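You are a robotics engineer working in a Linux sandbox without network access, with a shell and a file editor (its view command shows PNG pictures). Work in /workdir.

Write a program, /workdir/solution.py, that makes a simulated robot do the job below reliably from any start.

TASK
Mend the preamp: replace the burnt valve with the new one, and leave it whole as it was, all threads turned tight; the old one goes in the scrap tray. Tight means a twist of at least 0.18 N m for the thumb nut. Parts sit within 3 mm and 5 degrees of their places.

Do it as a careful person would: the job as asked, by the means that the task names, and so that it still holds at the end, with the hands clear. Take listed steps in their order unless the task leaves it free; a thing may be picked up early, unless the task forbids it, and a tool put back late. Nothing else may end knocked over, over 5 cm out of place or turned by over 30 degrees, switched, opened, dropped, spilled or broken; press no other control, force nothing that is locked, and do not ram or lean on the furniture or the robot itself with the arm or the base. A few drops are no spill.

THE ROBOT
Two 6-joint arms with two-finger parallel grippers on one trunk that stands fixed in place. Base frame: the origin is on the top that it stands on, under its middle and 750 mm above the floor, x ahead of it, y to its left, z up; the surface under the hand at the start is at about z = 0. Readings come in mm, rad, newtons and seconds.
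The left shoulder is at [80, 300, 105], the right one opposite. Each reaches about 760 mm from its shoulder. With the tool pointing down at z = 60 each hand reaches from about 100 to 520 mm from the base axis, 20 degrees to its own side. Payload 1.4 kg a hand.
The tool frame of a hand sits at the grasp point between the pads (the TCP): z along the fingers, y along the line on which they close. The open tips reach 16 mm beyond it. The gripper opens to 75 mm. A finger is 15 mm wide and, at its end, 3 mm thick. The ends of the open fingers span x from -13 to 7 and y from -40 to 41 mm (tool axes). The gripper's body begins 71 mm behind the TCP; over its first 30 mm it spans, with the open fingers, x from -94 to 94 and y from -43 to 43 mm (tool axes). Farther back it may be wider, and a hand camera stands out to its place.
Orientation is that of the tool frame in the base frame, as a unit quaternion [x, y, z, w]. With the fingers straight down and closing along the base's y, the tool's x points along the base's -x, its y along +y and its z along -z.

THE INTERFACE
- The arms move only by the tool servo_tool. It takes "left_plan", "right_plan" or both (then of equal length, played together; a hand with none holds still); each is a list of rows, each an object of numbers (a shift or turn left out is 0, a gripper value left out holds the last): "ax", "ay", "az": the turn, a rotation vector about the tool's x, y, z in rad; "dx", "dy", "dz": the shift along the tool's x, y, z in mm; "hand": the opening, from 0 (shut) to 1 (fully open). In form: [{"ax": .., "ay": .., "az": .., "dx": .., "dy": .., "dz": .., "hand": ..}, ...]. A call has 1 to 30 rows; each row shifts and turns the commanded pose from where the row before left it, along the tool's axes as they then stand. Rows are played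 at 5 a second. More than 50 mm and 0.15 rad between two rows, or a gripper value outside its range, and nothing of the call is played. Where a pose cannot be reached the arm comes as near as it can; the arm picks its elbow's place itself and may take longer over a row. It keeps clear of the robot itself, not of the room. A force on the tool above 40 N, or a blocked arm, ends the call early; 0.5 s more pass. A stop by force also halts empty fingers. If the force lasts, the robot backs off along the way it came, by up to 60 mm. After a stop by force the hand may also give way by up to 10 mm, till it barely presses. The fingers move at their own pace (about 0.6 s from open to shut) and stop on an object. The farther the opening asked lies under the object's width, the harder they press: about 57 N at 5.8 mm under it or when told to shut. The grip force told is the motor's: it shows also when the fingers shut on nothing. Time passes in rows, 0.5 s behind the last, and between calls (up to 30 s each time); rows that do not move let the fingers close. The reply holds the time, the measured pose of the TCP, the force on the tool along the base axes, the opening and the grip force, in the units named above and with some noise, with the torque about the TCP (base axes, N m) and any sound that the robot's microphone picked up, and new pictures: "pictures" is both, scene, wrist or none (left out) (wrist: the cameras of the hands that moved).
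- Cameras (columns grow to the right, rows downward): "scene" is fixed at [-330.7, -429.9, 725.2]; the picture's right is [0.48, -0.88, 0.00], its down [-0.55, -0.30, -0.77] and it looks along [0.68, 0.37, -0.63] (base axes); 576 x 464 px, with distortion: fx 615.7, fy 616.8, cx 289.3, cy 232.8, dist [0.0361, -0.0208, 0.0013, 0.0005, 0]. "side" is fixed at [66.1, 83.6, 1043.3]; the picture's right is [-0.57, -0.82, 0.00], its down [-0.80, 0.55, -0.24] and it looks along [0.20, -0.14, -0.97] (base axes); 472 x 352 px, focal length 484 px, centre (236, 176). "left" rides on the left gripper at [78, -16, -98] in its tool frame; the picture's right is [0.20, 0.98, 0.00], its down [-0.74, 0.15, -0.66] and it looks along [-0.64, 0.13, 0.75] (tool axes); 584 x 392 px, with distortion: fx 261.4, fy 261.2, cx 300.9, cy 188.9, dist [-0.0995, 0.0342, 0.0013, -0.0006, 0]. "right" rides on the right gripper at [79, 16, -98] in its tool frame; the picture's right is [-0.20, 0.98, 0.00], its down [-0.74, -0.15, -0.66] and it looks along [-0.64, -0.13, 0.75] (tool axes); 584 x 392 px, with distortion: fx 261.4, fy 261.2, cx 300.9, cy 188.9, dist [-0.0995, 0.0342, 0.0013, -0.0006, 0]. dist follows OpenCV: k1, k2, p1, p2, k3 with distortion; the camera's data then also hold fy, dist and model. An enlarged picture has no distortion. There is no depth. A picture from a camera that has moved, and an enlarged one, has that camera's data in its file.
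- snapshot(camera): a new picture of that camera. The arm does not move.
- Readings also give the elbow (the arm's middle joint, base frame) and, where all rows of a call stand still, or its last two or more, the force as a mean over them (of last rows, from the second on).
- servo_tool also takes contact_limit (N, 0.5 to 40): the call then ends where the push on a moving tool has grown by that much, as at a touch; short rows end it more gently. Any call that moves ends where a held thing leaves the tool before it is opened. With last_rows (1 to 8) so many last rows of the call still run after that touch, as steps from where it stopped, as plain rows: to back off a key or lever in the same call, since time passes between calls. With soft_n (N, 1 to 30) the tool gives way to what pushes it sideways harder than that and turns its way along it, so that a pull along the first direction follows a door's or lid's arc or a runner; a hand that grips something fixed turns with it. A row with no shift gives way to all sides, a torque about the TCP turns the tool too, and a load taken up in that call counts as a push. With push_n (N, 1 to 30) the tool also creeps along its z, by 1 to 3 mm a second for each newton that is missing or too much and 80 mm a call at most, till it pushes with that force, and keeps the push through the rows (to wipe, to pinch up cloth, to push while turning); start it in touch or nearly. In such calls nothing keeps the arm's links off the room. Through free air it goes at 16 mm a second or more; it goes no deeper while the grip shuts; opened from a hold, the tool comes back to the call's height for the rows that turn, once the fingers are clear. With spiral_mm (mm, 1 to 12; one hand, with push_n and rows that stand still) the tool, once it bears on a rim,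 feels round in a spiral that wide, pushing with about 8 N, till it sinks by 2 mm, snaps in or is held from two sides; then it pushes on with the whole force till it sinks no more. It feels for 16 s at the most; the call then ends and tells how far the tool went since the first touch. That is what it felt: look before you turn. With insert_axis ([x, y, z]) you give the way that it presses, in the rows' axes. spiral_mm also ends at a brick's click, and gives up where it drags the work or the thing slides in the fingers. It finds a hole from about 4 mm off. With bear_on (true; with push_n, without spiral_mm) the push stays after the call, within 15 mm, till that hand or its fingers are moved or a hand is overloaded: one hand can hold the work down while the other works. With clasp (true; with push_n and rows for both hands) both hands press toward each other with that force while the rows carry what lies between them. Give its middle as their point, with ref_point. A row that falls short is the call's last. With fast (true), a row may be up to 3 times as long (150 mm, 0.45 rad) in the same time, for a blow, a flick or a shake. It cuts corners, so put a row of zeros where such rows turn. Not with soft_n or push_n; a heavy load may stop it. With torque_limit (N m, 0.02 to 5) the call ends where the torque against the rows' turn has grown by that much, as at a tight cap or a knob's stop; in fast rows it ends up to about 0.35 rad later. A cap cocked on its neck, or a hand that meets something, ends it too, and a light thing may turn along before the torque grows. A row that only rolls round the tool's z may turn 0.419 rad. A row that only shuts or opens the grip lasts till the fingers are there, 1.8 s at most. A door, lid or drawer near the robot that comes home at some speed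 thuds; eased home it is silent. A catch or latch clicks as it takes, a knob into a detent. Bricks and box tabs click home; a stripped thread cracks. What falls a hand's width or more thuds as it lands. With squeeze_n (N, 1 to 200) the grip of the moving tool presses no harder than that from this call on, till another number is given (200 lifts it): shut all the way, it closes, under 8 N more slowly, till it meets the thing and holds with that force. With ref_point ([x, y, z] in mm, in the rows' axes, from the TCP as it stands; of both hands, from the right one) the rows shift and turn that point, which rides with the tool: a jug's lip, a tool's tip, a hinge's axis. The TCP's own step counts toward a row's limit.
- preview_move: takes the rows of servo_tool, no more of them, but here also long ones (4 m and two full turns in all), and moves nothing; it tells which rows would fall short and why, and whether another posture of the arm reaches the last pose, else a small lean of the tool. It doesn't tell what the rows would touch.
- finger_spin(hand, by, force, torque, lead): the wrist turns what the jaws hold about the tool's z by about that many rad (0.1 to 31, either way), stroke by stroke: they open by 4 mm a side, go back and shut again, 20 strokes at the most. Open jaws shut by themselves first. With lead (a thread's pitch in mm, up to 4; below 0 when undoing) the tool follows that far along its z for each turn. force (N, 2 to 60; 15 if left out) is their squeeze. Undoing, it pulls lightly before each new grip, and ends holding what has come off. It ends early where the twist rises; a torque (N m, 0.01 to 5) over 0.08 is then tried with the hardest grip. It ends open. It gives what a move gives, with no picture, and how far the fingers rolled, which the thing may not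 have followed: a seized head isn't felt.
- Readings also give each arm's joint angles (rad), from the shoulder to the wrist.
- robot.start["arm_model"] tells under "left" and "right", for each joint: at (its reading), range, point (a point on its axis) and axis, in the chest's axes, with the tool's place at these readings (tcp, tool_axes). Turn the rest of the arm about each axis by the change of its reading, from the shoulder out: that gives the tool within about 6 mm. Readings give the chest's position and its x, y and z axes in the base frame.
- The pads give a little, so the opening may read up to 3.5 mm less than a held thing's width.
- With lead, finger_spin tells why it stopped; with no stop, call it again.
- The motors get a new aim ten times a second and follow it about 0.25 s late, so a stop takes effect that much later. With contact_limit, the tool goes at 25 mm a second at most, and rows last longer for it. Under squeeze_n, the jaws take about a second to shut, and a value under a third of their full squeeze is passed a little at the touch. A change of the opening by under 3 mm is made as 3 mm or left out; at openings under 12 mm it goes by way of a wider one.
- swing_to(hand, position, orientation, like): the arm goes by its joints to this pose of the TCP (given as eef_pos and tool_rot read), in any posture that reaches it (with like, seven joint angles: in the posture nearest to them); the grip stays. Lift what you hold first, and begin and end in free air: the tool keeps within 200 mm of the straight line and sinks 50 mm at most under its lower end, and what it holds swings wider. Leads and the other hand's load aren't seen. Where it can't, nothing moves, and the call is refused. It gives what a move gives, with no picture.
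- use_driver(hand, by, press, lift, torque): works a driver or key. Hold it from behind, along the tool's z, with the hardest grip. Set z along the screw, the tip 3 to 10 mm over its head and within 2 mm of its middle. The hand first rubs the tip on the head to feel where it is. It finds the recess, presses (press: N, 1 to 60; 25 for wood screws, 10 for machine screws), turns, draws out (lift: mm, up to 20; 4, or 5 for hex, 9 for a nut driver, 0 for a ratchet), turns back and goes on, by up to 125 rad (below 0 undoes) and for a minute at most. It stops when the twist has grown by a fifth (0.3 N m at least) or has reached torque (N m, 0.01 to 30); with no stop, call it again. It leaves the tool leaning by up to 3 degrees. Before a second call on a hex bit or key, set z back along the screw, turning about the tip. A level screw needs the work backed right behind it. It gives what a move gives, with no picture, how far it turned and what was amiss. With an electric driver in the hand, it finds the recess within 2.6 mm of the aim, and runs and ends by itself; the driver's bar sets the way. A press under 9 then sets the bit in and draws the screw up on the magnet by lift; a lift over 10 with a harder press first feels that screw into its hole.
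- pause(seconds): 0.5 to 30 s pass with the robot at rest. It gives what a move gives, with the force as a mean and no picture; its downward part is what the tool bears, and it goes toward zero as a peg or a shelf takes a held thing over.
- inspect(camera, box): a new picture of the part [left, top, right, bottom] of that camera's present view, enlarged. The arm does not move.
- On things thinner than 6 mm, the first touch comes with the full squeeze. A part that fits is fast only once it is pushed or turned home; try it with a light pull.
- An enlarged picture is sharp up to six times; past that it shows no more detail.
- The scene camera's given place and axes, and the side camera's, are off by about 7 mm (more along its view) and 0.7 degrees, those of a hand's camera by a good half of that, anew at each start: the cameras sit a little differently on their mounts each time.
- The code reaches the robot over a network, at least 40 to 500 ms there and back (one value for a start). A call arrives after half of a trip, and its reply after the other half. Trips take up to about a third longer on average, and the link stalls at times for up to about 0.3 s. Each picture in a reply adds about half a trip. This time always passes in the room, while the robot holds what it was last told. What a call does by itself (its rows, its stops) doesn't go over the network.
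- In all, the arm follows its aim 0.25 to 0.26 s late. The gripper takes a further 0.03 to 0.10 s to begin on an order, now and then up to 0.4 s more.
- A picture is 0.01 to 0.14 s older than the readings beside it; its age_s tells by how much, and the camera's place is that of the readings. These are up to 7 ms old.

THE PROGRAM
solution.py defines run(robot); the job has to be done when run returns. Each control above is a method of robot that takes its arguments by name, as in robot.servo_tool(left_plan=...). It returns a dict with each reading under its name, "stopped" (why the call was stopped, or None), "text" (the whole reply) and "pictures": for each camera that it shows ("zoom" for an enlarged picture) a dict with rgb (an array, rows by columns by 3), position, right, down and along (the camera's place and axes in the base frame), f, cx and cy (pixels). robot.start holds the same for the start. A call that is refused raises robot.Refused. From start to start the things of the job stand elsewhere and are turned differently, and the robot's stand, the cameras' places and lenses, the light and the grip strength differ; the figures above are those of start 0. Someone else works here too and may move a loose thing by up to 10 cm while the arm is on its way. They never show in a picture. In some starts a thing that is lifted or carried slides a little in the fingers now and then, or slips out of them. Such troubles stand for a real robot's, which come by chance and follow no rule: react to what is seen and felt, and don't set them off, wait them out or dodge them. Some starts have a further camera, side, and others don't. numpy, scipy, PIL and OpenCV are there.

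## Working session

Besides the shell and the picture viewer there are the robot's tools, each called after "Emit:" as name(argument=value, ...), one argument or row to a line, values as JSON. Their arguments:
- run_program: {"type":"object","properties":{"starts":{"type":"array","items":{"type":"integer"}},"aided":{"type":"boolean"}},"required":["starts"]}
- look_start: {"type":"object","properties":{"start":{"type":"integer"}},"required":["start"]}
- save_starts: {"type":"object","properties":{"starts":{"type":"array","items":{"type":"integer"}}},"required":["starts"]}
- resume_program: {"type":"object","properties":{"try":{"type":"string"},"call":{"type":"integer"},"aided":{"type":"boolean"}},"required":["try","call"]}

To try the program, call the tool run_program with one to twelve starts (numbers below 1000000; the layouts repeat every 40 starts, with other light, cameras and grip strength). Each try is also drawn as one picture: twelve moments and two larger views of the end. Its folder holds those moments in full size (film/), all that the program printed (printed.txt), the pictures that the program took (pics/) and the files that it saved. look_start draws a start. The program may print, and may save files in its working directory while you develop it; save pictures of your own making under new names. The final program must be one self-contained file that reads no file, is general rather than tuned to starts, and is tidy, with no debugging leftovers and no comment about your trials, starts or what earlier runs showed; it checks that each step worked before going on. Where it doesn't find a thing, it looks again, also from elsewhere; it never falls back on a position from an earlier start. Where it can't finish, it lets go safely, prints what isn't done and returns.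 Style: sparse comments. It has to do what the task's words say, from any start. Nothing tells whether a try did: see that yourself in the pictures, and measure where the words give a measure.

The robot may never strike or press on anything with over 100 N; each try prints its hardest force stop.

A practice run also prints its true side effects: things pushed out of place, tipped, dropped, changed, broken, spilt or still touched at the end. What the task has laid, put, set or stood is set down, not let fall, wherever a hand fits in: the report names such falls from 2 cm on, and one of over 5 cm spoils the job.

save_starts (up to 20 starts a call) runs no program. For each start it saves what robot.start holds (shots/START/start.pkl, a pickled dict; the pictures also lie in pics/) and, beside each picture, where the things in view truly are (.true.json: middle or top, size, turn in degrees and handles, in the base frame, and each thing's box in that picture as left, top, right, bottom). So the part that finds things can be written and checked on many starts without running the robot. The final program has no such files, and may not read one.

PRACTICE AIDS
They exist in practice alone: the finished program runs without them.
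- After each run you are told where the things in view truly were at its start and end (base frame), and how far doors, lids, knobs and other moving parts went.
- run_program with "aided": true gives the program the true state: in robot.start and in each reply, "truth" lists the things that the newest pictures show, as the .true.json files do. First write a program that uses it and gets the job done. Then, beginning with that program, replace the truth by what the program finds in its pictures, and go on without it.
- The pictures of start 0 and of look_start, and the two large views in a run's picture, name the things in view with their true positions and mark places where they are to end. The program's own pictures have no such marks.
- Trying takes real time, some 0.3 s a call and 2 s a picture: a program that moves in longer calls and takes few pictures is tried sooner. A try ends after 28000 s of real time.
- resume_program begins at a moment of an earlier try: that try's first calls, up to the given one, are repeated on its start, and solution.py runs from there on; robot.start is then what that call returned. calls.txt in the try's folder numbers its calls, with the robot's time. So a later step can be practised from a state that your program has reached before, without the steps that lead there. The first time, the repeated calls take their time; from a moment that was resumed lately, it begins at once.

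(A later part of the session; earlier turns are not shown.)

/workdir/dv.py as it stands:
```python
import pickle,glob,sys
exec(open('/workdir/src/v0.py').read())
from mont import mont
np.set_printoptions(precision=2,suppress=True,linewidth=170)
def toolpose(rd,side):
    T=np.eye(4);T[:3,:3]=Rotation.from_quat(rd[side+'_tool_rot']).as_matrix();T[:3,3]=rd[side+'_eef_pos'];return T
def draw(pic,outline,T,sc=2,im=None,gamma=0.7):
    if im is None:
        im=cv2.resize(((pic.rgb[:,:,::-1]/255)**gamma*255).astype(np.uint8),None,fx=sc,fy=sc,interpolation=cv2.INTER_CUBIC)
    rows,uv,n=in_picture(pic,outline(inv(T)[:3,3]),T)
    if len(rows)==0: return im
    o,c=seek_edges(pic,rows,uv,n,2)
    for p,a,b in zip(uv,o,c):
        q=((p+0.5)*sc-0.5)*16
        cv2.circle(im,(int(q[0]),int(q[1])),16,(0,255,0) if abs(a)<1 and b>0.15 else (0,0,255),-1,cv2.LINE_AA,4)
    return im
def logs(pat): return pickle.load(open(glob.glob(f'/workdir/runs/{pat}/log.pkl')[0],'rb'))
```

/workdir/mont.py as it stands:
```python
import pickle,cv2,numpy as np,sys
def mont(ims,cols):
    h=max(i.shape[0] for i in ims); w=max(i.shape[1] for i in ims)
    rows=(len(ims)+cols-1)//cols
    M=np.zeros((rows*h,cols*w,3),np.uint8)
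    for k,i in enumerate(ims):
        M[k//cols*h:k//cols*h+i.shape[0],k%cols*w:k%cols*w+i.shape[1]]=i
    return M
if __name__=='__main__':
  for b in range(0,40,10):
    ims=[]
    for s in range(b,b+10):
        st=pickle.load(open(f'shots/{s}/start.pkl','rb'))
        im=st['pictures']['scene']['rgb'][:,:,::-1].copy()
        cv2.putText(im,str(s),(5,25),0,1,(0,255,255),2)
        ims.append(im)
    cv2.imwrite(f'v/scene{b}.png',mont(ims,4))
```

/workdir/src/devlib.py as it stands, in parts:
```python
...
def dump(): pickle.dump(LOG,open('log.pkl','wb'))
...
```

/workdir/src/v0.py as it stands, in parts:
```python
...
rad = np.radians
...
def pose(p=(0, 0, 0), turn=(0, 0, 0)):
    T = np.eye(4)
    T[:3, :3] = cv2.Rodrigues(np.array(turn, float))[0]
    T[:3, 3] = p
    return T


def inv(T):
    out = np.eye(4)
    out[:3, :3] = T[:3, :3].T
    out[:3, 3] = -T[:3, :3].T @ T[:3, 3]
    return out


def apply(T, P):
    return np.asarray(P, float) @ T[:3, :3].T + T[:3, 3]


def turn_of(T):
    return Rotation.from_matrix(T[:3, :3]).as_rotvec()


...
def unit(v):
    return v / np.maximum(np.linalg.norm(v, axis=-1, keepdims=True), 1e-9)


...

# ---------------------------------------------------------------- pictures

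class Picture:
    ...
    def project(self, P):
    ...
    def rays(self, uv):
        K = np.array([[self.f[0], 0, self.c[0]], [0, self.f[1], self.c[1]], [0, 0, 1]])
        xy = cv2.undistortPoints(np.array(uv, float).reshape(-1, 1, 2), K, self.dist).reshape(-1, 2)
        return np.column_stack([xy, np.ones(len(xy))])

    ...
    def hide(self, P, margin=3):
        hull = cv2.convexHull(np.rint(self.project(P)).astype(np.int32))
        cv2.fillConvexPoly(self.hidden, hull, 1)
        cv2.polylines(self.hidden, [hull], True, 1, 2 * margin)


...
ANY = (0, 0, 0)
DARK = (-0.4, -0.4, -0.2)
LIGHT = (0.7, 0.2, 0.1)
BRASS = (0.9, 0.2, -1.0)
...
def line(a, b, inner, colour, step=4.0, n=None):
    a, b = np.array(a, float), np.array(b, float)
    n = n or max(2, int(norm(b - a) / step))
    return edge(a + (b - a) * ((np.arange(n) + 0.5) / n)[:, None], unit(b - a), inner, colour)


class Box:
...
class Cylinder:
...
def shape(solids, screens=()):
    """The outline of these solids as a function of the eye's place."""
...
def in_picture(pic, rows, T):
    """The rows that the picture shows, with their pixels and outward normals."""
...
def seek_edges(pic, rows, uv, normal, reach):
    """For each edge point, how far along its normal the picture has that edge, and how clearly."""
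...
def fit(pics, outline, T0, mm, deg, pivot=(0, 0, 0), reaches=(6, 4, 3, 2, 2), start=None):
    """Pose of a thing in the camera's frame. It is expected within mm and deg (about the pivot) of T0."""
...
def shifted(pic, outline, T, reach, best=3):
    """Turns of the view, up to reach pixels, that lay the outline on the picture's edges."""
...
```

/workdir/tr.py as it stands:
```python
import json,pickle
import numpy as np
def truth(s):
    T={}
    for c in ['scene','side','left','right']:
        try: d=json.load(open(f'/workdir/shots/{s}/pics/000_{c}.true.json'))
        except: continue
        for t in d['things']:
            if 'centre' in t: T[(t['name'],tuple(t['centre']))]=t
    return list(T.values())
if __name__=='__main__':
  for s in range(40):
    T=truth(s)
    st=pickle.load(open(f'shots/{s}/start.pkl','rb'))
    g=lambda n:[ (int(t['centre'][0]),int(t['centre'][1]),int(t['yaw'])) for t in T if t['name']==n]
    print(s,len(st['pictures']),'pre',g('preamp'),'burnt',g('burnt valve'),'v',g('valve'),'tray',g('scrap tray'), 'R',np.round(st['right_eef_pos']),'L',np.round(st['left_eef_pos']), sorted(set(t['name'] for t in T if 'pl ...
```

```bash
cd /workdir; cat > cal_fing.py <<'E'
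from dv import *
from scipy.optimize import least_squares
from scipy.sparse import lil_matrix
NOM={'right':pose([78.6,16.3,-98.3],rad([-29.51,-36.24,96.81])),'left':pose([78.6,-16.3,-98.7],rad([-34.34,-27.98,74.72]))}
V0=np.array([[5.6,-23.3,-70],[4.7,-23.8,-49],[4.8,-7.5,-8],[7,-2.2,13],[7,0,13],[-5,-0.5,15],[-13,-5,-58],
             [4.8,24.7,-62],[7.9,24,-55],[6.4,7.1,-10],[7,2.2,13],[7,0,13],[-5,0.5,15],[-13,5,-58],
             [9.5,-2,-66],[9.5,30,-66]],float)
SEG=[(0,1),(1,2),(2,3),(3,4),(4,5),(5,6),(7,8),(8,9),(9,10),(10,11),(11,12),(12,13),(14,15)]
NS=[10,20,10,1,4,24,3,20,10,1,4,24,10]
def model(V,w,side):
    W=V.copy();W[:7,1]-=w/2;W[7:14,1]+=w/2;W[14:,1]-=w/2
    parts=[]
    for (a,b),n in zip(SEG,NS):
        inner=W[:7].mean(0) if a<7 else W[7:14].mean(0) if a<14 else W[14:].mean(0)-Z*20
        if a in(4,5,11,12,14) and w<45: continue
        if a in (3,10) and w<5: continue
        if a==14 and w<70: continue
        parts.append(line(W[a],W[b],inner,DARK,n=n))
    return np.vstack(parts)
G=[]
for side in('right','left'):
    for s in range(40):
        st=pickle.load(open(f'shots/{s}/start.pkl','rb'))
        pics=[(Picture(st['pictures'][side]),st[side+'_width'])]
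        if s in(1,2,8,9):
            pics+=[(Picture(e['pic']),e['read'][side+'_width']) for e in logs(f'005_start{s}') if e['tag'] in('f','fz') and e['side']==side]
        G.append(dict(side=side,s=s,pics=pics))
V=V0.copy()
def init(g):
    pic,w=g['pics'][0]
    out=lambda eye:model(V,w,g['side'])
    T0=inv(NOM[g['side']]);best=None
    for T in shifted(pic,out,T0,20):
        f=fit([pic],out,T0,4,0.4,pivot=NOM[g['side']][:3,3],reaches=(12,8,6,4,3,2),start=T)
        if best is None or f.count>best.count:best=f
    E=inv(NOM[g['side']])@inv(best.T)
    g['x']=np.r_[E[:3,3],turn_of(E)];g['q']=best.share
def cam(g,x): return inv(NOM[g['side']]@pose(x[:3],x[3:]))
for outer in range(3):
  for g in G:init(g)
  print('share',np.mean([g['q'] for g in G]),np.min([g['q'] for g in G]))
  for reach in(4,3,2):
    obs=[]
    for k,g in enumerate(G):
        T=cam(g,g['x'])
        for pic,w in g['pics']:
            rows=model(V,w,g['side']);idx=np.arange(len(rows))
            r2,uv,n=in_picture(pic,np.c_[rows,idx],T)
            o,c=seek_edges(pic,r2[:,:12],uv,n,reach)
            obs.append((k,pic,w,r2[:,12].astype(int),uv+n*o[:,None],n,np.sqrt(c)))
    nv=V.size
    def res(p):
        VV=p[:nv].reshape(-1,3);xs=p[nv:].reshape(-1,6)*[1,1,1,.01,.01,.01];r=[];cache={}
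        for k,pic,w,idx,t,n,c in obs:
            ww=round(w,1)
            if ww not in cache: cache[ww]=model(VV,ww,None)
            e=((pic.project(apply(cam(G[k],xs[k]),cache[ww][idx,:3]))-t)*n).sum(1)*c
            r.append(e/(1+(e/0.7)**2)**0.4)
        r.append((xs/[3,3,3,.005,.005,.005]).ravel()*0.5);r.append((VV-V0).ravel()/10)
        return np.concatenate(r)
    p=np.r_[V.ravel(),(np.array([g['x'] for g in G])/[1,1,1,.01,.01,.01]).ravel()]
    m=len(res(p));S=lil_matrix((m,len(p)));i=0
    for o in obs:
        n=len(o[3]);S[i:i+n,:nv]=1;S[i:i+n,nv+6*o[0]:nv+6*o[0]+6]=1;i+=n
    for j in range(6*len(G)):S[i+j,nv+j]=1
    for j in range(nv):S[i+6*len(G)+j,j]=1
    from scipy.optimize._numdiff import approx_derivative,group_columns
    grp=group_columns(S)
    for it in range(4):
        r=res(p);J=approx_derivative(res,p,method='2-point',abs_step=1e-3,sparsity=(S,grp))
        p=p-np.linalg.solve((J.T@J).toarray(),J.T@r)
    V=p[:nv].reshape(-1,3)
    for g,x in zip(G,p[nv:].reshape(-1,6)):g['x']=x*[1,1,1,.01,.01,.01]
    print(reach,np.sqrt(np.mean(r**2)))
print(repr(np.round(V,1)))
for side in('right','left'):
    xs=np.array([g['x'] for g in G if g['side']==side]);xs[:,3:]=np.degrees(xs[:,3:]);print(side,xs.mean(0),xs.std(0),np.abs(xs).max(0))
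pickle.dump((V,[(g['side'],g['s'],g['x']) for g in G]),open('fing.pkl','wb'))
ims=[]
for k,j in((8,2),(8,4),(48,2),(3,0)):
    g=G[k];pic,w=g['pics'][j];ims.append(draw(pic,lambda e:model(V,w,0),cam(g,g['x']),1.6))
cv2.imwrite('v/a.png',mont(ims,2))
E
time python3 cal_fing.py
```

```text
share 0.513918439716312 0.3546099290780142
4 0.3429462482674135
3 0.3234765794357414
2 0.2615412418307461
share 0.5437943262411349 0.3262411347517731
4 0.35534547132829225
3 0.32815720133559245
2 0.27494381032013143
share 0.5522163120567376 0.3546099290780142
4 0.35171626272582285
3 0.3271693784320523
2 0.25554396956953
array([[  3.6, -24.9, -72.9],
       [  6.9, -21.5, -50.4],
       [  7.3,  -5.7, -13.6],
       [  7.2,  -0.2,  17.1],
       [  5. ,   1.7,  13.6],
       [ -8.3,   1.9,  12. ],
       [-33.2,   2. , -58.4],
       [  3.9,  27.7, -61.8],
       [  7.2,  24.6, -50.6],
       [  7.5,   9. , -13.7],
       [  7.3,   3.8,  15.8],
       [  9.4,   1.9,  15.9],
       [ -8.9,   1.5,   9.2],
       [-12.8,   4.9, -58.4],
       [  1.5,  22.4, -62.8],
       [ 13.6,  27.4, -67.5]])
right [ 1.42  0.58 -1.64 -0.01  0.06 -0.03] [2.32 1.7  4.5  0.2  0.19 0.23] [ 5.7   3.85 10.9   0.48  0.54  0.57]
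left [ 1.74 -0.36  1.38  0.04  0.02 -0.03] [2.38 2.18 4.21 0.22 0.12 0.22] [ 6.33  4.79 11.88  0.58  0.25  0.44]
real	1m2.826s
user	0m55.968s
sys	0m1.325s
```

View /workdir/v/a.png

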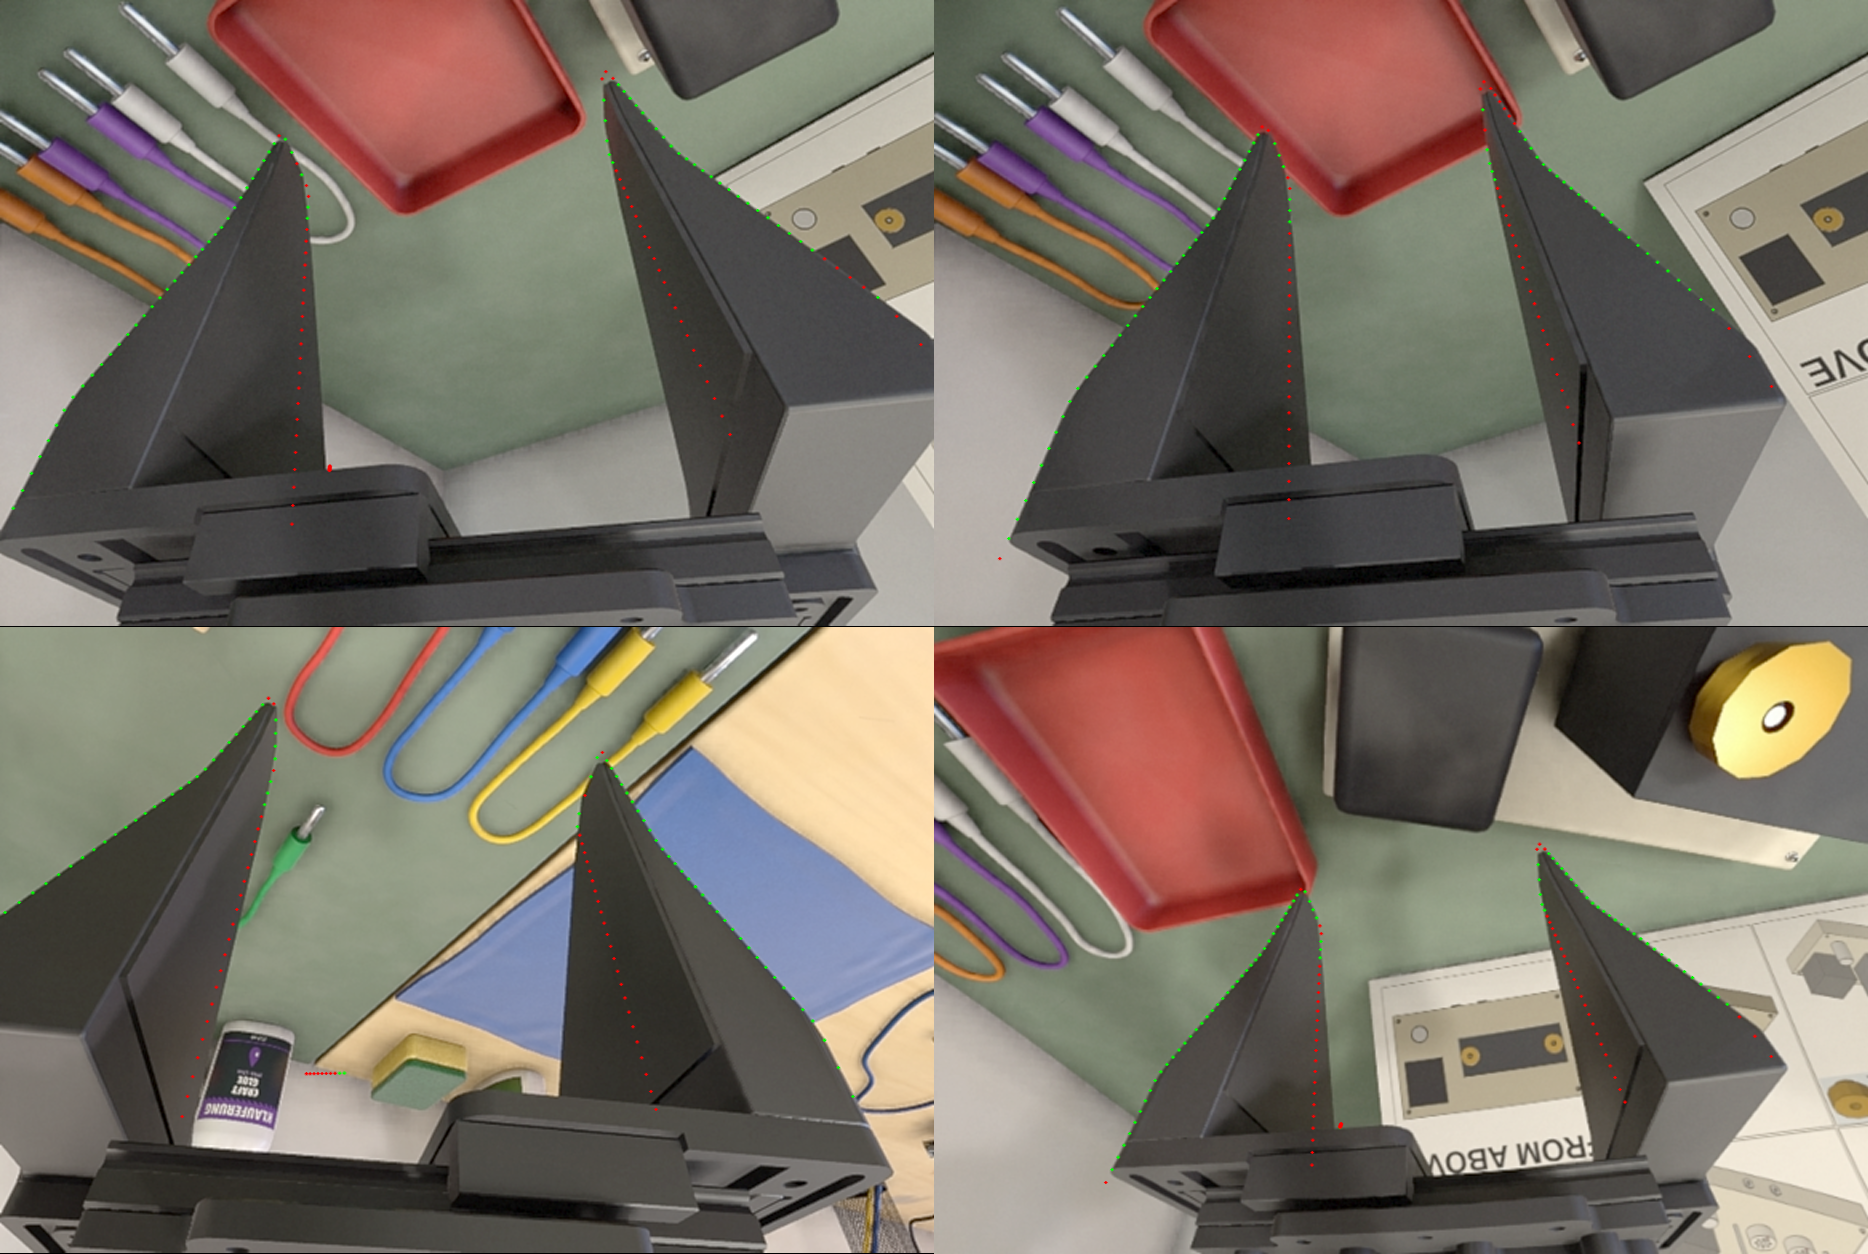

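```bash
cd /workdir; python3 - <<'E'
from dv import *
L=logs('005_start8')
pic=Picture(L[1]['pic']);M=inv(toolpose(L[1]['read'],'right'))@pic.stated
def tri(pts,sg):
    A=np.zeros((3,3));b=np.zeros(3)
    for p,w in zip(pts,(74.9,49.9,25,0)):
        d=unit(M[:3,:3]@pic.rays([np.array(p)/1.7])[0]);o=M[:3,3]-sg*Y*w/2
        Q=np.eye(3)-np.outer(d,d);A+=Q;b+=Q@o
    return np.linalg.solve(A,b)
print(tri([(344,470),(397,463),(453,456)],-1))
print(tri([(729,520),(676,527)],1),tri([(642,118),(584,128),(527,138)],1))
E
python3 - <<'E'
import re
s=open('cal_fing.py').read()
s=s.replace("[-13,-5,-58]","[-60,-5,-36]").replace("[-13,5,-58]","[-60,5,-36]")
s=s.replace("    parts=[]\n","    if side=='left': W[:,1]*=-1\n    parts=[]\n")
s=s.replace("ww=round(w,1)\n","ww=(round(w,1),G[k]['side'])\n").replace("model(VV,ww,None)","model(VV,*ww)")
s=s.replace("model(V,w,0)","model(V,w,g['side'])").replace("(VV-V0).ravel()/10","(VV-V0).ravel()/np.where(np.isin(np.arange(16),(6,13)),10,2).repeat(3)")
open('cal_fing.py','w').write(s)
E
```

```text
[-47.82  -2.08 -36.75]
[-84.48   7.25 -40.68] [-0.89 -0.84 10.6 ]
```

```bash
cd /workdir; sed -i 's/\[-60,-5,-36\]/[-48,-2,-35]/; s/\[-60,5,-36\]/[-48,2,-35]/' cal_fing.py; time python3 cal_fing.py
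```

```text
share 0.7898936170212767 0.6453900709219859
4 0.32941832863750825
3 0.3154912110797325
2 0.26159378782710174
share 0.89822695035461 0.8439716312056738
4 0.3188945477956528
3 0.3039858433120841
2 0.25468387208035226
share 0.898581560283688 0.8368794326241135
4 0.3159814374489154
3 0.303398081733527
2 0.25474959903923805
array([[  5.5, -23.9, -69.9],
       [  6.8, -22.5, -49.5],
       [  7.1,  -6.9, -12.8],
       [  7.2,  -2.2,  13.1],
       [  6.8,   0.2,  14.4],
       [ -5.4,   0.4,  13.7],
       [-32.1,  -0.8, -15.4],
       [  6.5,  25.6, -62.1],
       [  6.8,  25.4, -54.8],
       [  6.8,   7.8, -12.7],
       [  6.6,   3.2,  13.5],
       [  6.4,   0.5,  16.2],
       [ -8.8,  -0. ,  10.4],
       [-54.7,   2.9, -41.5],
       [  9.6,  -2. , -64.3],
       [ 10.3,  30. , -63.9]])
right [ 0.57  0.5  -0.57 -0.   -0.15 -0.05] [2.33 1.7  4.51 0.21 0.19 0.23] [5.28 3.81 9.89 0.49 0.66 0.47]
left [-0.03 -0.7   1.31  0.04 -0.11 -0.04] [2.34 1.97 4.76 0.23 0.15 0.23] [ 6.45  5.31 12.34  0.61  0.46  0.44]
real	1m9.077s
user	1m4.154s
sys	0m0.977s
```

View /workdir/v/a.png

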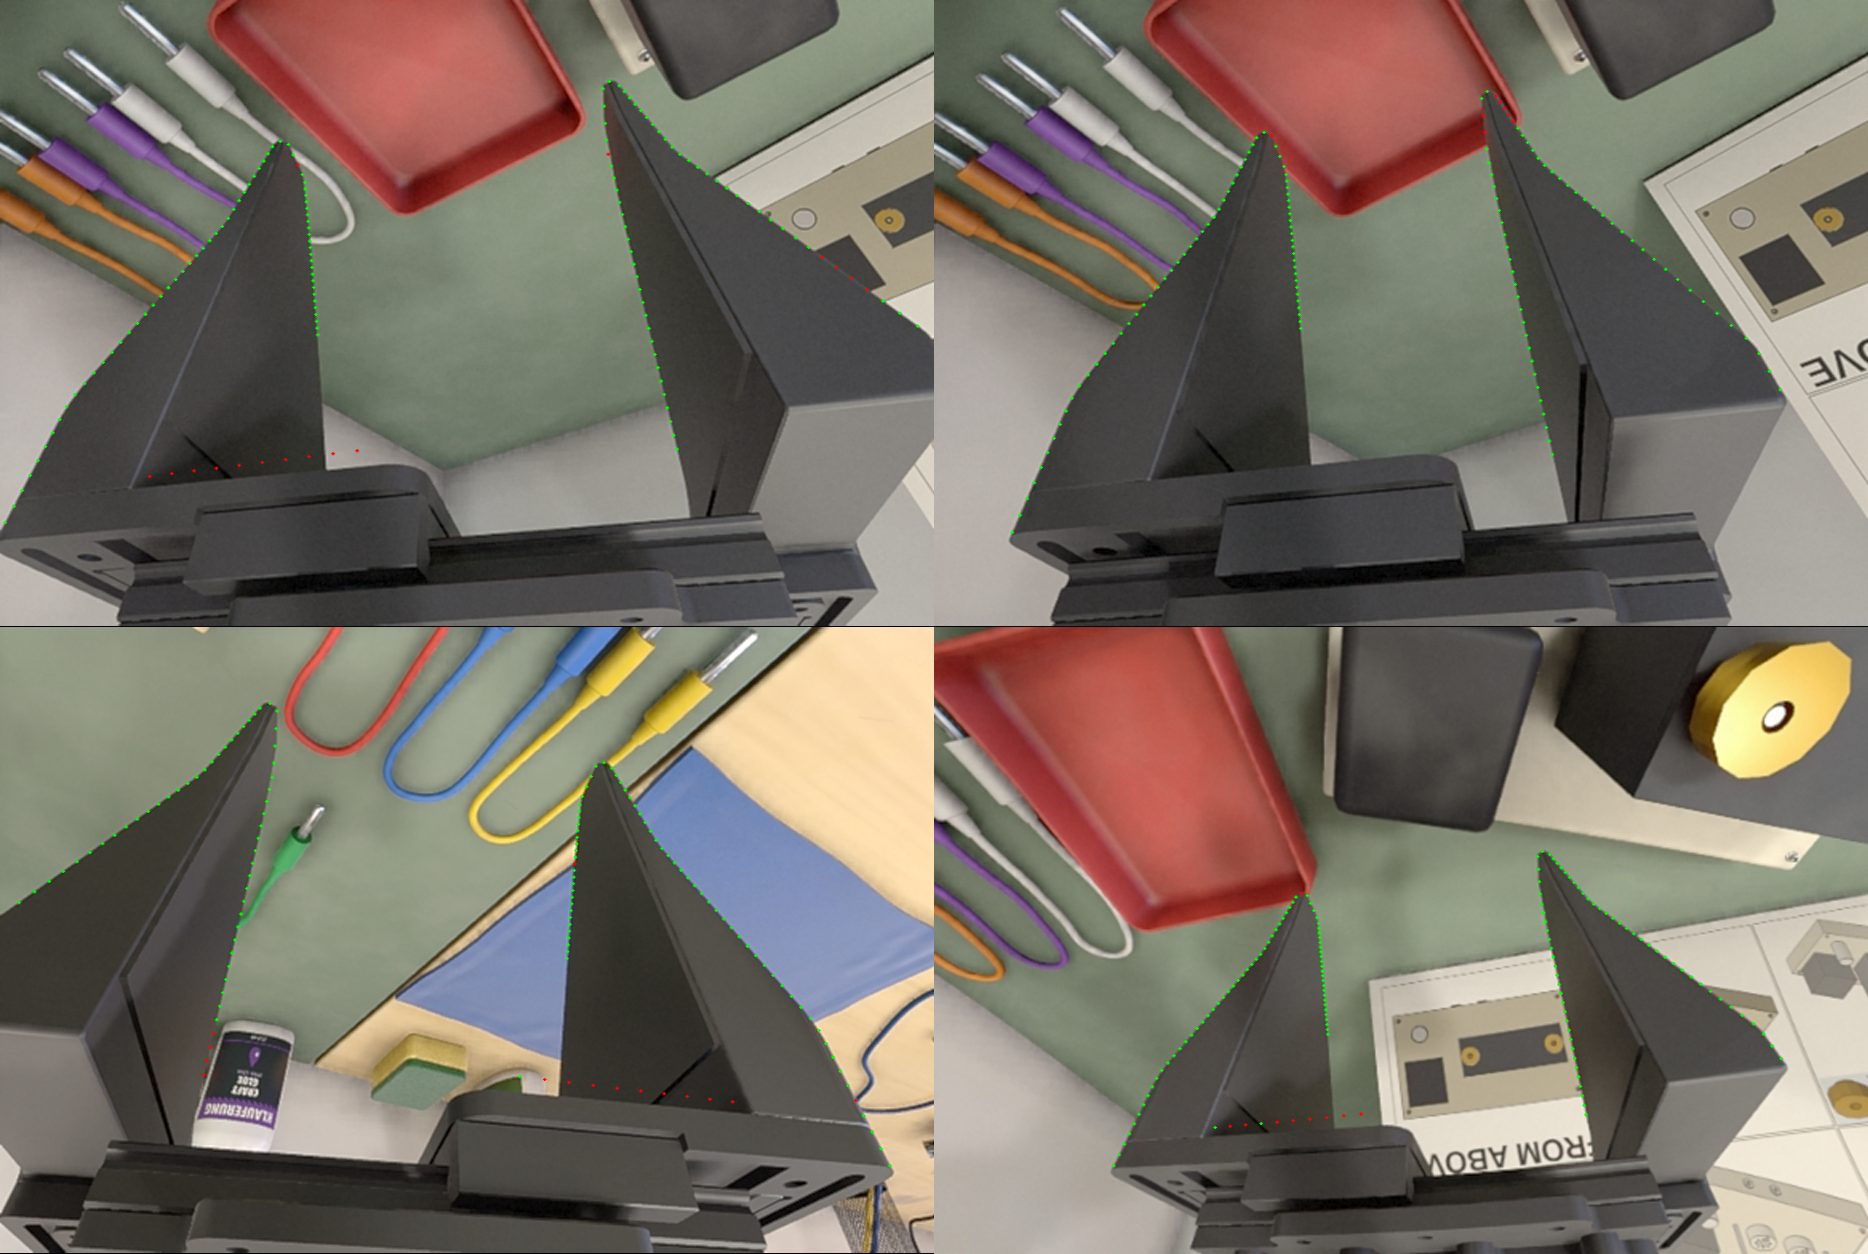

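```bash
cd /workdir; python3 - <<'E'
from dv import *
V,G=pickle.load(open('fing.pkl','rb'))
NOM={'right':pose([78.6,16.3,-98.3],rad([-29.51,-36.24,96.81]))}
x=[g[2] for g in G if g[:2]==('right',8)][0];M=NOM['right']@pose(x[:3],x[3:])
pic=Picture(logs('005_start8')[1]['pic'])
for p,xx in (((340,472),9.5),((385,468),9.5),((480,537),-5),((680,519),-5)):
    d=M[:3,:3]@pic.rays([(np.array(p)+.5)/1.6-.5])[0];print(M[:3,3]+d*(xx-M[0,3])/d[0])
E
```

```text
[  9.5  -11.24 -66.08]
[  9.5   -5.46 -66.12]
[ -5.     3.69 -69.84]
[ -5.    29.25 -69.57]
```

```bash
cd /workdir; python3 - <<'E'
s=open('cal_fing.py').read()
a=s.index("V0=np.array(");b=s.index("G=[]")
s=s[:a]+'''V0=np.array([[5.5,-23.9,-69.9],[6.8,-22.5,-49.5],[7.1,-6.9,-12.8],[7.2,-2.2,13.1],[6.8,0.2,14.4],[-6.4,0.4,12.7],[-45,-1.2,-30],
 [6.5,25.6,-62.1],[6.8,25.4,-54.8],[6.8,7.8,-12.7],[6.6,3.2,13.5],[6.4,0.5,15.2],[-7.8,0,11.4],[-45,2.2,-30],
 [9.5,26,-66.1],[9.5,32,-66.1],[-5,6,-69.8],[-5,24,-69.6]],float)
SEG=[(0,1),(1,2),(2,3),(3,4),(4,5),(5,6),(7,8),(8,9),(9,10),(10,11),(11,12),(12,13),(14,15),(16,17)]
NS=[10,20,10,1,4,24,3,20,10,1,4,24,6,12]
def model(V,w,side):
    W=V.copy();W[:7,1]-=w/2;W[7:14,1]+=w/2;W[14:16,1]-=w/2
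    if side=='left': W[:,1]*=-1
    parts=[]
    for (a,b),n in zip(SEG,NS):
        inner=W[:7].mean(0) if a<7 else W[7:14].mean(0) if a<14 else W[a]-Z*20
        if a in(4,5,11,12) and w<45: continue
        if a in (3,10) and w<5: continue
        if a>=14 and w<70: continue
        parts.append(line(W[a],W[b],inner,DARK,n=n))
    return np.vstack(parts)
'''+s[b:]
s=s.replace("np.where(np.isin(np.arange(16),(6,13)),10,2).repeat(3)","np.where(np.arange(18)[:,None]>=14,[6,0.01,6],np.where(np.isin(np.arange(18),(6,13))[:,None],[0.1,4,4],1.5)).ravel()")
s=s.replace("(xs/[3,3,3,.005,.005,.005])","(xs/[2.2,2.2,4.5,.004,.004,.004])").replace("range(3):\n  for g","range(2):\n  for g")
open('cal_fing.py','w').write(s)
E
time python3 cal_fing.py
```

```text
share 0.9346476510067113 0.87248322147651
4 0.3073521109776947
3 0.2958946807185516
2 0.25265793004180354
share 0.9524328859060404 0.9060402684563759
4 0.30846912700845297
3 0.29586341421647383
2 0.2527113391856576
array([[  5.6, -23.7, -69.9],
       [  7. , -22.2, -49.8],
       [  7.3,  -6.7, -13.2],
       [  7.2,  -2.1,  13. ],
       [  6.5,   0.1,  14.7],
       [ -5.9,   0.5,  13.1],
       [-45. ,  -1.5, -30.4],
       [  6.3,  25.7, -62.1],
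       [  6.6,  25.5, -54.9],
       [  6.6,   7.9, -12.9],
       [  6.4,   3.2,  13.6],
       [  6. ,   0.6,  16.5],
       [ -8.6,   0. ,  10.3],
       [-45. ,   2.2, -30.3],
       [  6.6,  26. , -64.6],
       [  6.6,  32. , -64.6],
       [ -0.7,   6. , -71.2],
       [ -0.5,  24. , -71.3]])
right [ 0.56  0.65 -0.67  0.   -0.12 -0.04] [2.35 1.67 4.53 0.2  0.18 0.23] [5.27 3.67 9.95 0.46 0.5  0.53]
left [-0.14 -0.6   1.28  0.03 -0.1  -0.06] [2.34 1.96 4.81 0.21 0.15 0.23] [ 6.67  5.3  12.4   0.55  0.44  0.42]
real	0m52.627s
user	0m46.707s
sys	0m0.809s
```

```bash
cd /workdir; cat >> dv.py <<'E'
NOM={'right':pose([78.6,16.3,-98.3],rad([-29.51,-36.24,96.81])),'left':pose([78.6,-16.3,-98.7],rad([-34.34,-27.98,74.72]))}
_V,_G=pickle.load(open('/workdir/fing.pkl','rb'))
def mount(side,s):
    x=[g[2] for g in _G if g[:2]==(side,s)][0];return NOM[side]@pose(x[:3],x[3:])
def hide_hand(pic,M,w,side):
    m=np.array([1,1 if side=='right' else -1,1])
    for a,sg in((_V[:7],-1),(_V[7:14],1)):
        for idx in ((2,3,4,5,6),(0,1,2,6)):
            pic.hide(apply(inv(M),(np.vstack([a[list(idx)]]+([[[7,0,-70],[-45,0,-70],[6,sg*25,-72]]] if 0 in idx else [[[7,0,-13]]]))+sg*Y*w/2)*m))
    pic.hide(apply(inv(M),np.array([[7,-62,-64],[7,0,-64],[0,62,-70],[25,62,-100],[25,-62,-100]])*m))
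def truth_pose(tr,name='preamp'):
    t=[t for t in tr if t['name']==name][0];return pose(t['centre'][:2]+[0],Z*rad(t['yaw']))
E
cat > cal_pre.py <<'E'
from dv import *
import tr
def solids():
    return [Box((-130,-75,2),(130,75,36),LIGHT,3,creases=False,foot=False),Box((-115,-28,36),(35,28,114),DARK),Cylinder(-101,0,13.3,120,129,BRASS),Cylinder(21,0,13.3,120,129,BRASS)]
scr=[Box((60,0,36),(125,65,92),DARK),Cylinder(95,-40,13,36,76,ANY)]
out=shape(solids(),scr)
ims=[];D=[]
for s in (1,2,8,9):
    W=truth_pose(tr.truth(s))
    for e in logs(f'005_start{s}'):
        if e['tag'][0]=='f':continue
        side=e['side'];pic=Picture(e['pic']);M=mount(side,s);hide_hand(pic,M,75,side)
        C=pic.stated@inv(NOM[side])@M
        T0=inv(C)@W;best=None
        for T in shifted(pic,out,T0,30):
            f=fit([pic],out,T0,10,4,pivot=inv(T0)[:3,3],reaches=(10,8,6,4,3,2,2),start=T)
            if best is None or f.count>best.count:best=f
        Ttrue=W@inv(best.T)@inv(M);Tr=C@inv(M)
        print(s,e['tag'],'%.2f'%best.share,best.count,'dp',Ttrue[:3,3]-Tr[:3,3],'dr',np.degrees(turn_of(Ttrue@inv(Tr))),'| cam in tool',(inv(toolpose(e['read'],side))@pic.stated)[:3,3])
        D.append((s,e['tag'],side,e,best.T))
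        if s==8 and e['tag'] in('ov1','n1c','n2','l4','l5'):ims.append(draw(pic,out,best.T,1.5))
pickle.dump(D,open('pre.pkl','wb'))
cv2.imwrite('v/a.png',mont(ims,2))
E
python3 cal_pre.py
```

```text
1 ov1 0.94 293 dp [  2.63 -10.64   0.09] dr [-1.93  4.25 -0.29] | cam in tool [ 79.25  16.66 -98.21]
1 ov2 0.93 254 dp [  4.8  -14.61  -0.83] dr [-3.01  3.76 -0.16] | cam in tool [ 79.09  16.37 -97.97]
1 n1 0.94 300 dp [ 1.3  -9.4   0.13] dr [-1.64  4.42 -0.01] | cam in tool [ 79.38  16.26 -97.95]
1 n1c 0.94 332 dp [  3.61 -12.04   0.05] dr [-2.26  4.32 -0.3 ] | cam in tool [ 78.94  16.38 -98.04]
1 n1 0.94 313 dp [ 1.82 -9.47 -0.19] dr [-1.6   4.37  0.09] | cam in tool [ 79.3   16.36 -98.02]
1 n1d 0.89 237 dp [ 1.05 -8.6  -1.29] dr [-1.26  4.49  0.08] | cam in tool [ 79.32  15.93 -98.23]
1 n1 0.92 308 dp [  1.95 -10.33  -0.06] dr [-1.54  4.34 -0.3 ] | cam in tool [ 79.26  16.32 -98.24]
1 n2 0.91 302 dp [  5.03 -16.92  -5.33] dr [-3.52  3.92 -0.12] | cam in tool [ 79.22  16.6  -98.47]
1 c2 0.96 272 dp [  4.2  -16.02  -7.35] dr [-3.66  3.93  0.05] | cam in tool [ 78.94  16.62 -97.93]
1 ov1 0.94 290 dp [ 2.29 -9.65 -0.07] dr [-2.02  4.28  0.08] | cam in tool [ 79.34  16.78 -98.25]
1 l3 0.93 186 dp [4.05 6.53 0.59] dr [ 1.7  -0.58  1.27] | cam in tool [ 79.   -16.28 -98.47]
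1 l4 0.92 298 dp [ 3.24  6.66 -3.11] dr [ 1.62 -0.01  1.73] | cam in tool [ 78.34 -16.19 -98.88]
1 l5 0.87 254 dp [ 3.48  5.79 -4.15] dr [1.22 0.19 1.48] | cam in tool [ 78.8  -16.34 -98.73]
2 ov1 0.91 219 dp [-0.19 -1.82 -0.31] dr [-0.49  0.68  0.28] | cam in tool [ 77.98  15.28 -98.21]
2 ov2 0.91 195 dp [ 0.25 -4.84 -0.97] dr [-0.76  0.6   0.79] | cam in tool [ 77.96  15.83 -98.19]
2 n1 0.93 292 dp [-1.   -1.61 -0.59] dr [-0.21  0.59  0.72] | cam in tool [ 77.79  15.57 -98.29]
2 n1c 0.89 261 dp [ 0.15 -2.08 -0.27] dr [-0.55  0.59  0.48] | cam in tool [ 78.82  15.1  -97.96]
2 n1 0.92 292 dp [-0.78 -1.34 -0.61] dr [-0.21  0.59  0.86] | cam in tool [ 77.82  15.68 -98.25]
2 n1d 0.87 191 dp [-1.18 -1.53 -0.57] dr [-0.18  0.51  0.85] | cam in tool [ 77.74  16.14 -98.24]
2 n1 0.92 288 dp [-0.08 -2.57 -0.68] dr [-0.19  0.55  0.46] | cam in tool [ 77.78  15.55 -98.4 ]
2 n2 0.90 290 dp [-0.01 -3.68 -2.36] dr [-1.11  0.52  0.38] | cam in tool [ 77.46  16.33 -97.55]
2 c2 0.94 259 dp [-0.88 -2.84 -2.19] dr [-1.13  0.78  0.46] | cam in tool [ 78.45  15.57 -98.26]
2 ov1 0.90 214 dp [-0.88 -0.87 -0.11] dr [-0.54  0.63  0.41] | cam in tool [ 77.79  15.43 -98.31]
2 l3 0.90 298 dp [ -6.37 -15.99   0.7 ] dr [-2.34 -5.57  5.81] | cam in tool [ 78.03 -16.52 -98.85]
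2 l4 0.92 316 dp [ -7.13 -17.63   8.04] dr [-3.57 -3.12  6.64] | cam in tool [ 77.75 -16.46 -98.88]
2 l5 0.40 97 dp [  0.6  -14.22  10.42] dr [-5.63 -0.85 -1.12] | cam in tool [ 78.16 -16.34 -98.57]
8 ov1 0.92 231 dp [-3.33  6.41 -0.78] dr [ 2.57 -0.86 -1.3 ] | cam in tool [ 78.28  15.46 -98.15]
8 ov2 0.90 216 dp [-4.84  6.26 -0.24] dr [ 2.42 -0.36 -1.31] | cam in tool [ 78.12  15.62 -98.09]
8 n1 0.92 285 dp [-3.2   5.66 -0.39] dr [ 2.42 -1.26 -1.17] | cam in tool [ 77.81  15.79 -98.07]
8 n1c 0.90 278 dp [-4.02  5.79 -1.09] dr [ 2.38 -0.89 -1.52] | cam in tool [ 79.19  15.41 -97.79]
8 n1 0.92 286 dp [-3.23  5.85 -0.44] dr [ 2.42 -1.27 -1.07] | cam in tool [ 77.96  15.39 -98.09]
8 n1d 0.90 215 dp [-2.42  5.11  0.3 ] dr [ 2.38 -1.54 -1.07] | cam in tool [ 77.87  15.92 -98.19]
8 n1 0.92 286 dp [-2.26  4.64 -0.58] dr [ 2.43 -1.3  -1.51] | cam in tool [ 77.97  15.32 -98.39]
8 n2 0.90 291 dp [-4.22  5.63  0.58] dr [ 2.31 -0.38 -1.17] | cam in tool [ 78.23  15.38 -98.22]
8 c2 0.93 254 dp [-5.99  6.31  1.78] dr [ 2.26 -0.14 -0.93] | cam in tool [ 78.87  15.57 -98.44]
8 ov1 0.93 231 dp [-4.15  7.12 -0.53] dr [ 2.58 -0.84 -0.98] | cam in tool [ 78.56  15.34 -98.08]
8 l3 0.93 245 dp [-3.82 -0.28 -2.17] dr [ 0.27 -1.53  2.79] | cam in tool [ 78.08 -16.6  -98.88]
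8 l4 0.92 324 dp [-5.06 -1.89 -3.09] dr [-0.   -0.45  2.76] | cam in tool [ 77.78 -16.69 -98.66]
8 l5 0.86 237 dp [-3.87 -1.77 -4.47] dr [-0.4  -0.19  2.45] | cam in tool [ 77.87 -17.01 -98.69]
9 ov1 0.93 238 dp [-0.23 -1.85 -0.76] dr [-1.46 -0.01 -1.16] | cam in tool [ 78.01  16.06 -98.13]
9 ov2 0.94 212 dp [ 0.19 -3.03 -2.15] dr [-1.8  -0.51 -0.96] | cam in tool [ 77.86  15.96 -98.35]
9 n1 0.95 293 dp [-1.09 -1.94 -1.  ] dr [-1.28  0.12 -0.96] | cam in tool [ 77.9   16.27 -98.12]
9 n1c 0.90 284 dp [-0.46 -2.05 -0.58] dr [-1.47  0.07 -1.24] | cam in tool [ 78.25  15.35 -98.19]
9 n1 0.93 290 dp [-0.93 -1.39 -1.15] dr [-1.26  0.15 -0.84] | cam in tool [ 77.81  16.04 -98.19]
9 n1d 0.79 219 dp [-0.61 -1.72 -2.41] dr [-1.29  0.59 -0.72] | cam in tool [ 77.8   16.76 -98.13]
9 n1 0.94 290 dp [-0.48 -2.72 -1.3 ] dr [-1.23  0.14 -1.23] | cam in tool [ 77.66  15.88 -98.41]
9 n2 0.91 303 dp [ 1.13 -3.48 -3.48] dr [-1.84  0.02 -1.36] | cam in tool [ 77.46  15.95 -97.97]
9 c2 0.92 266 dp [-0.7  -2.43 -2.87] dr [-1.76  0.26 -1.42] | cam in tool [ 78.17  15.53 -98.27]
9 ov1 0.94 238 dp [-1.11 -0.79 -0.78] dr [-1.46 -0.02 -0.85] | cam in tool [ 77.77  15.52 -97.91]
9 l3 0.87 208 dp [ 3.44  8.08 -0.47] dr [ 0.68  2.35 -3.3 ] | cam in tool [ 78.41 -16.66 -98.94]
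9 l4 0.85 300 dp [ 2.61  9.43 -3.99] dr [ 2.09  1.03 -3.76] | cam in tool [ 78.09 -16.74 -98.28]
9 l5 0.85 253 dp [ 3.88  9.09 -8.45] dr [ 2.89  0.63 -3.89] | cam in tool [ 77.75 -16.5  -98.55]
```

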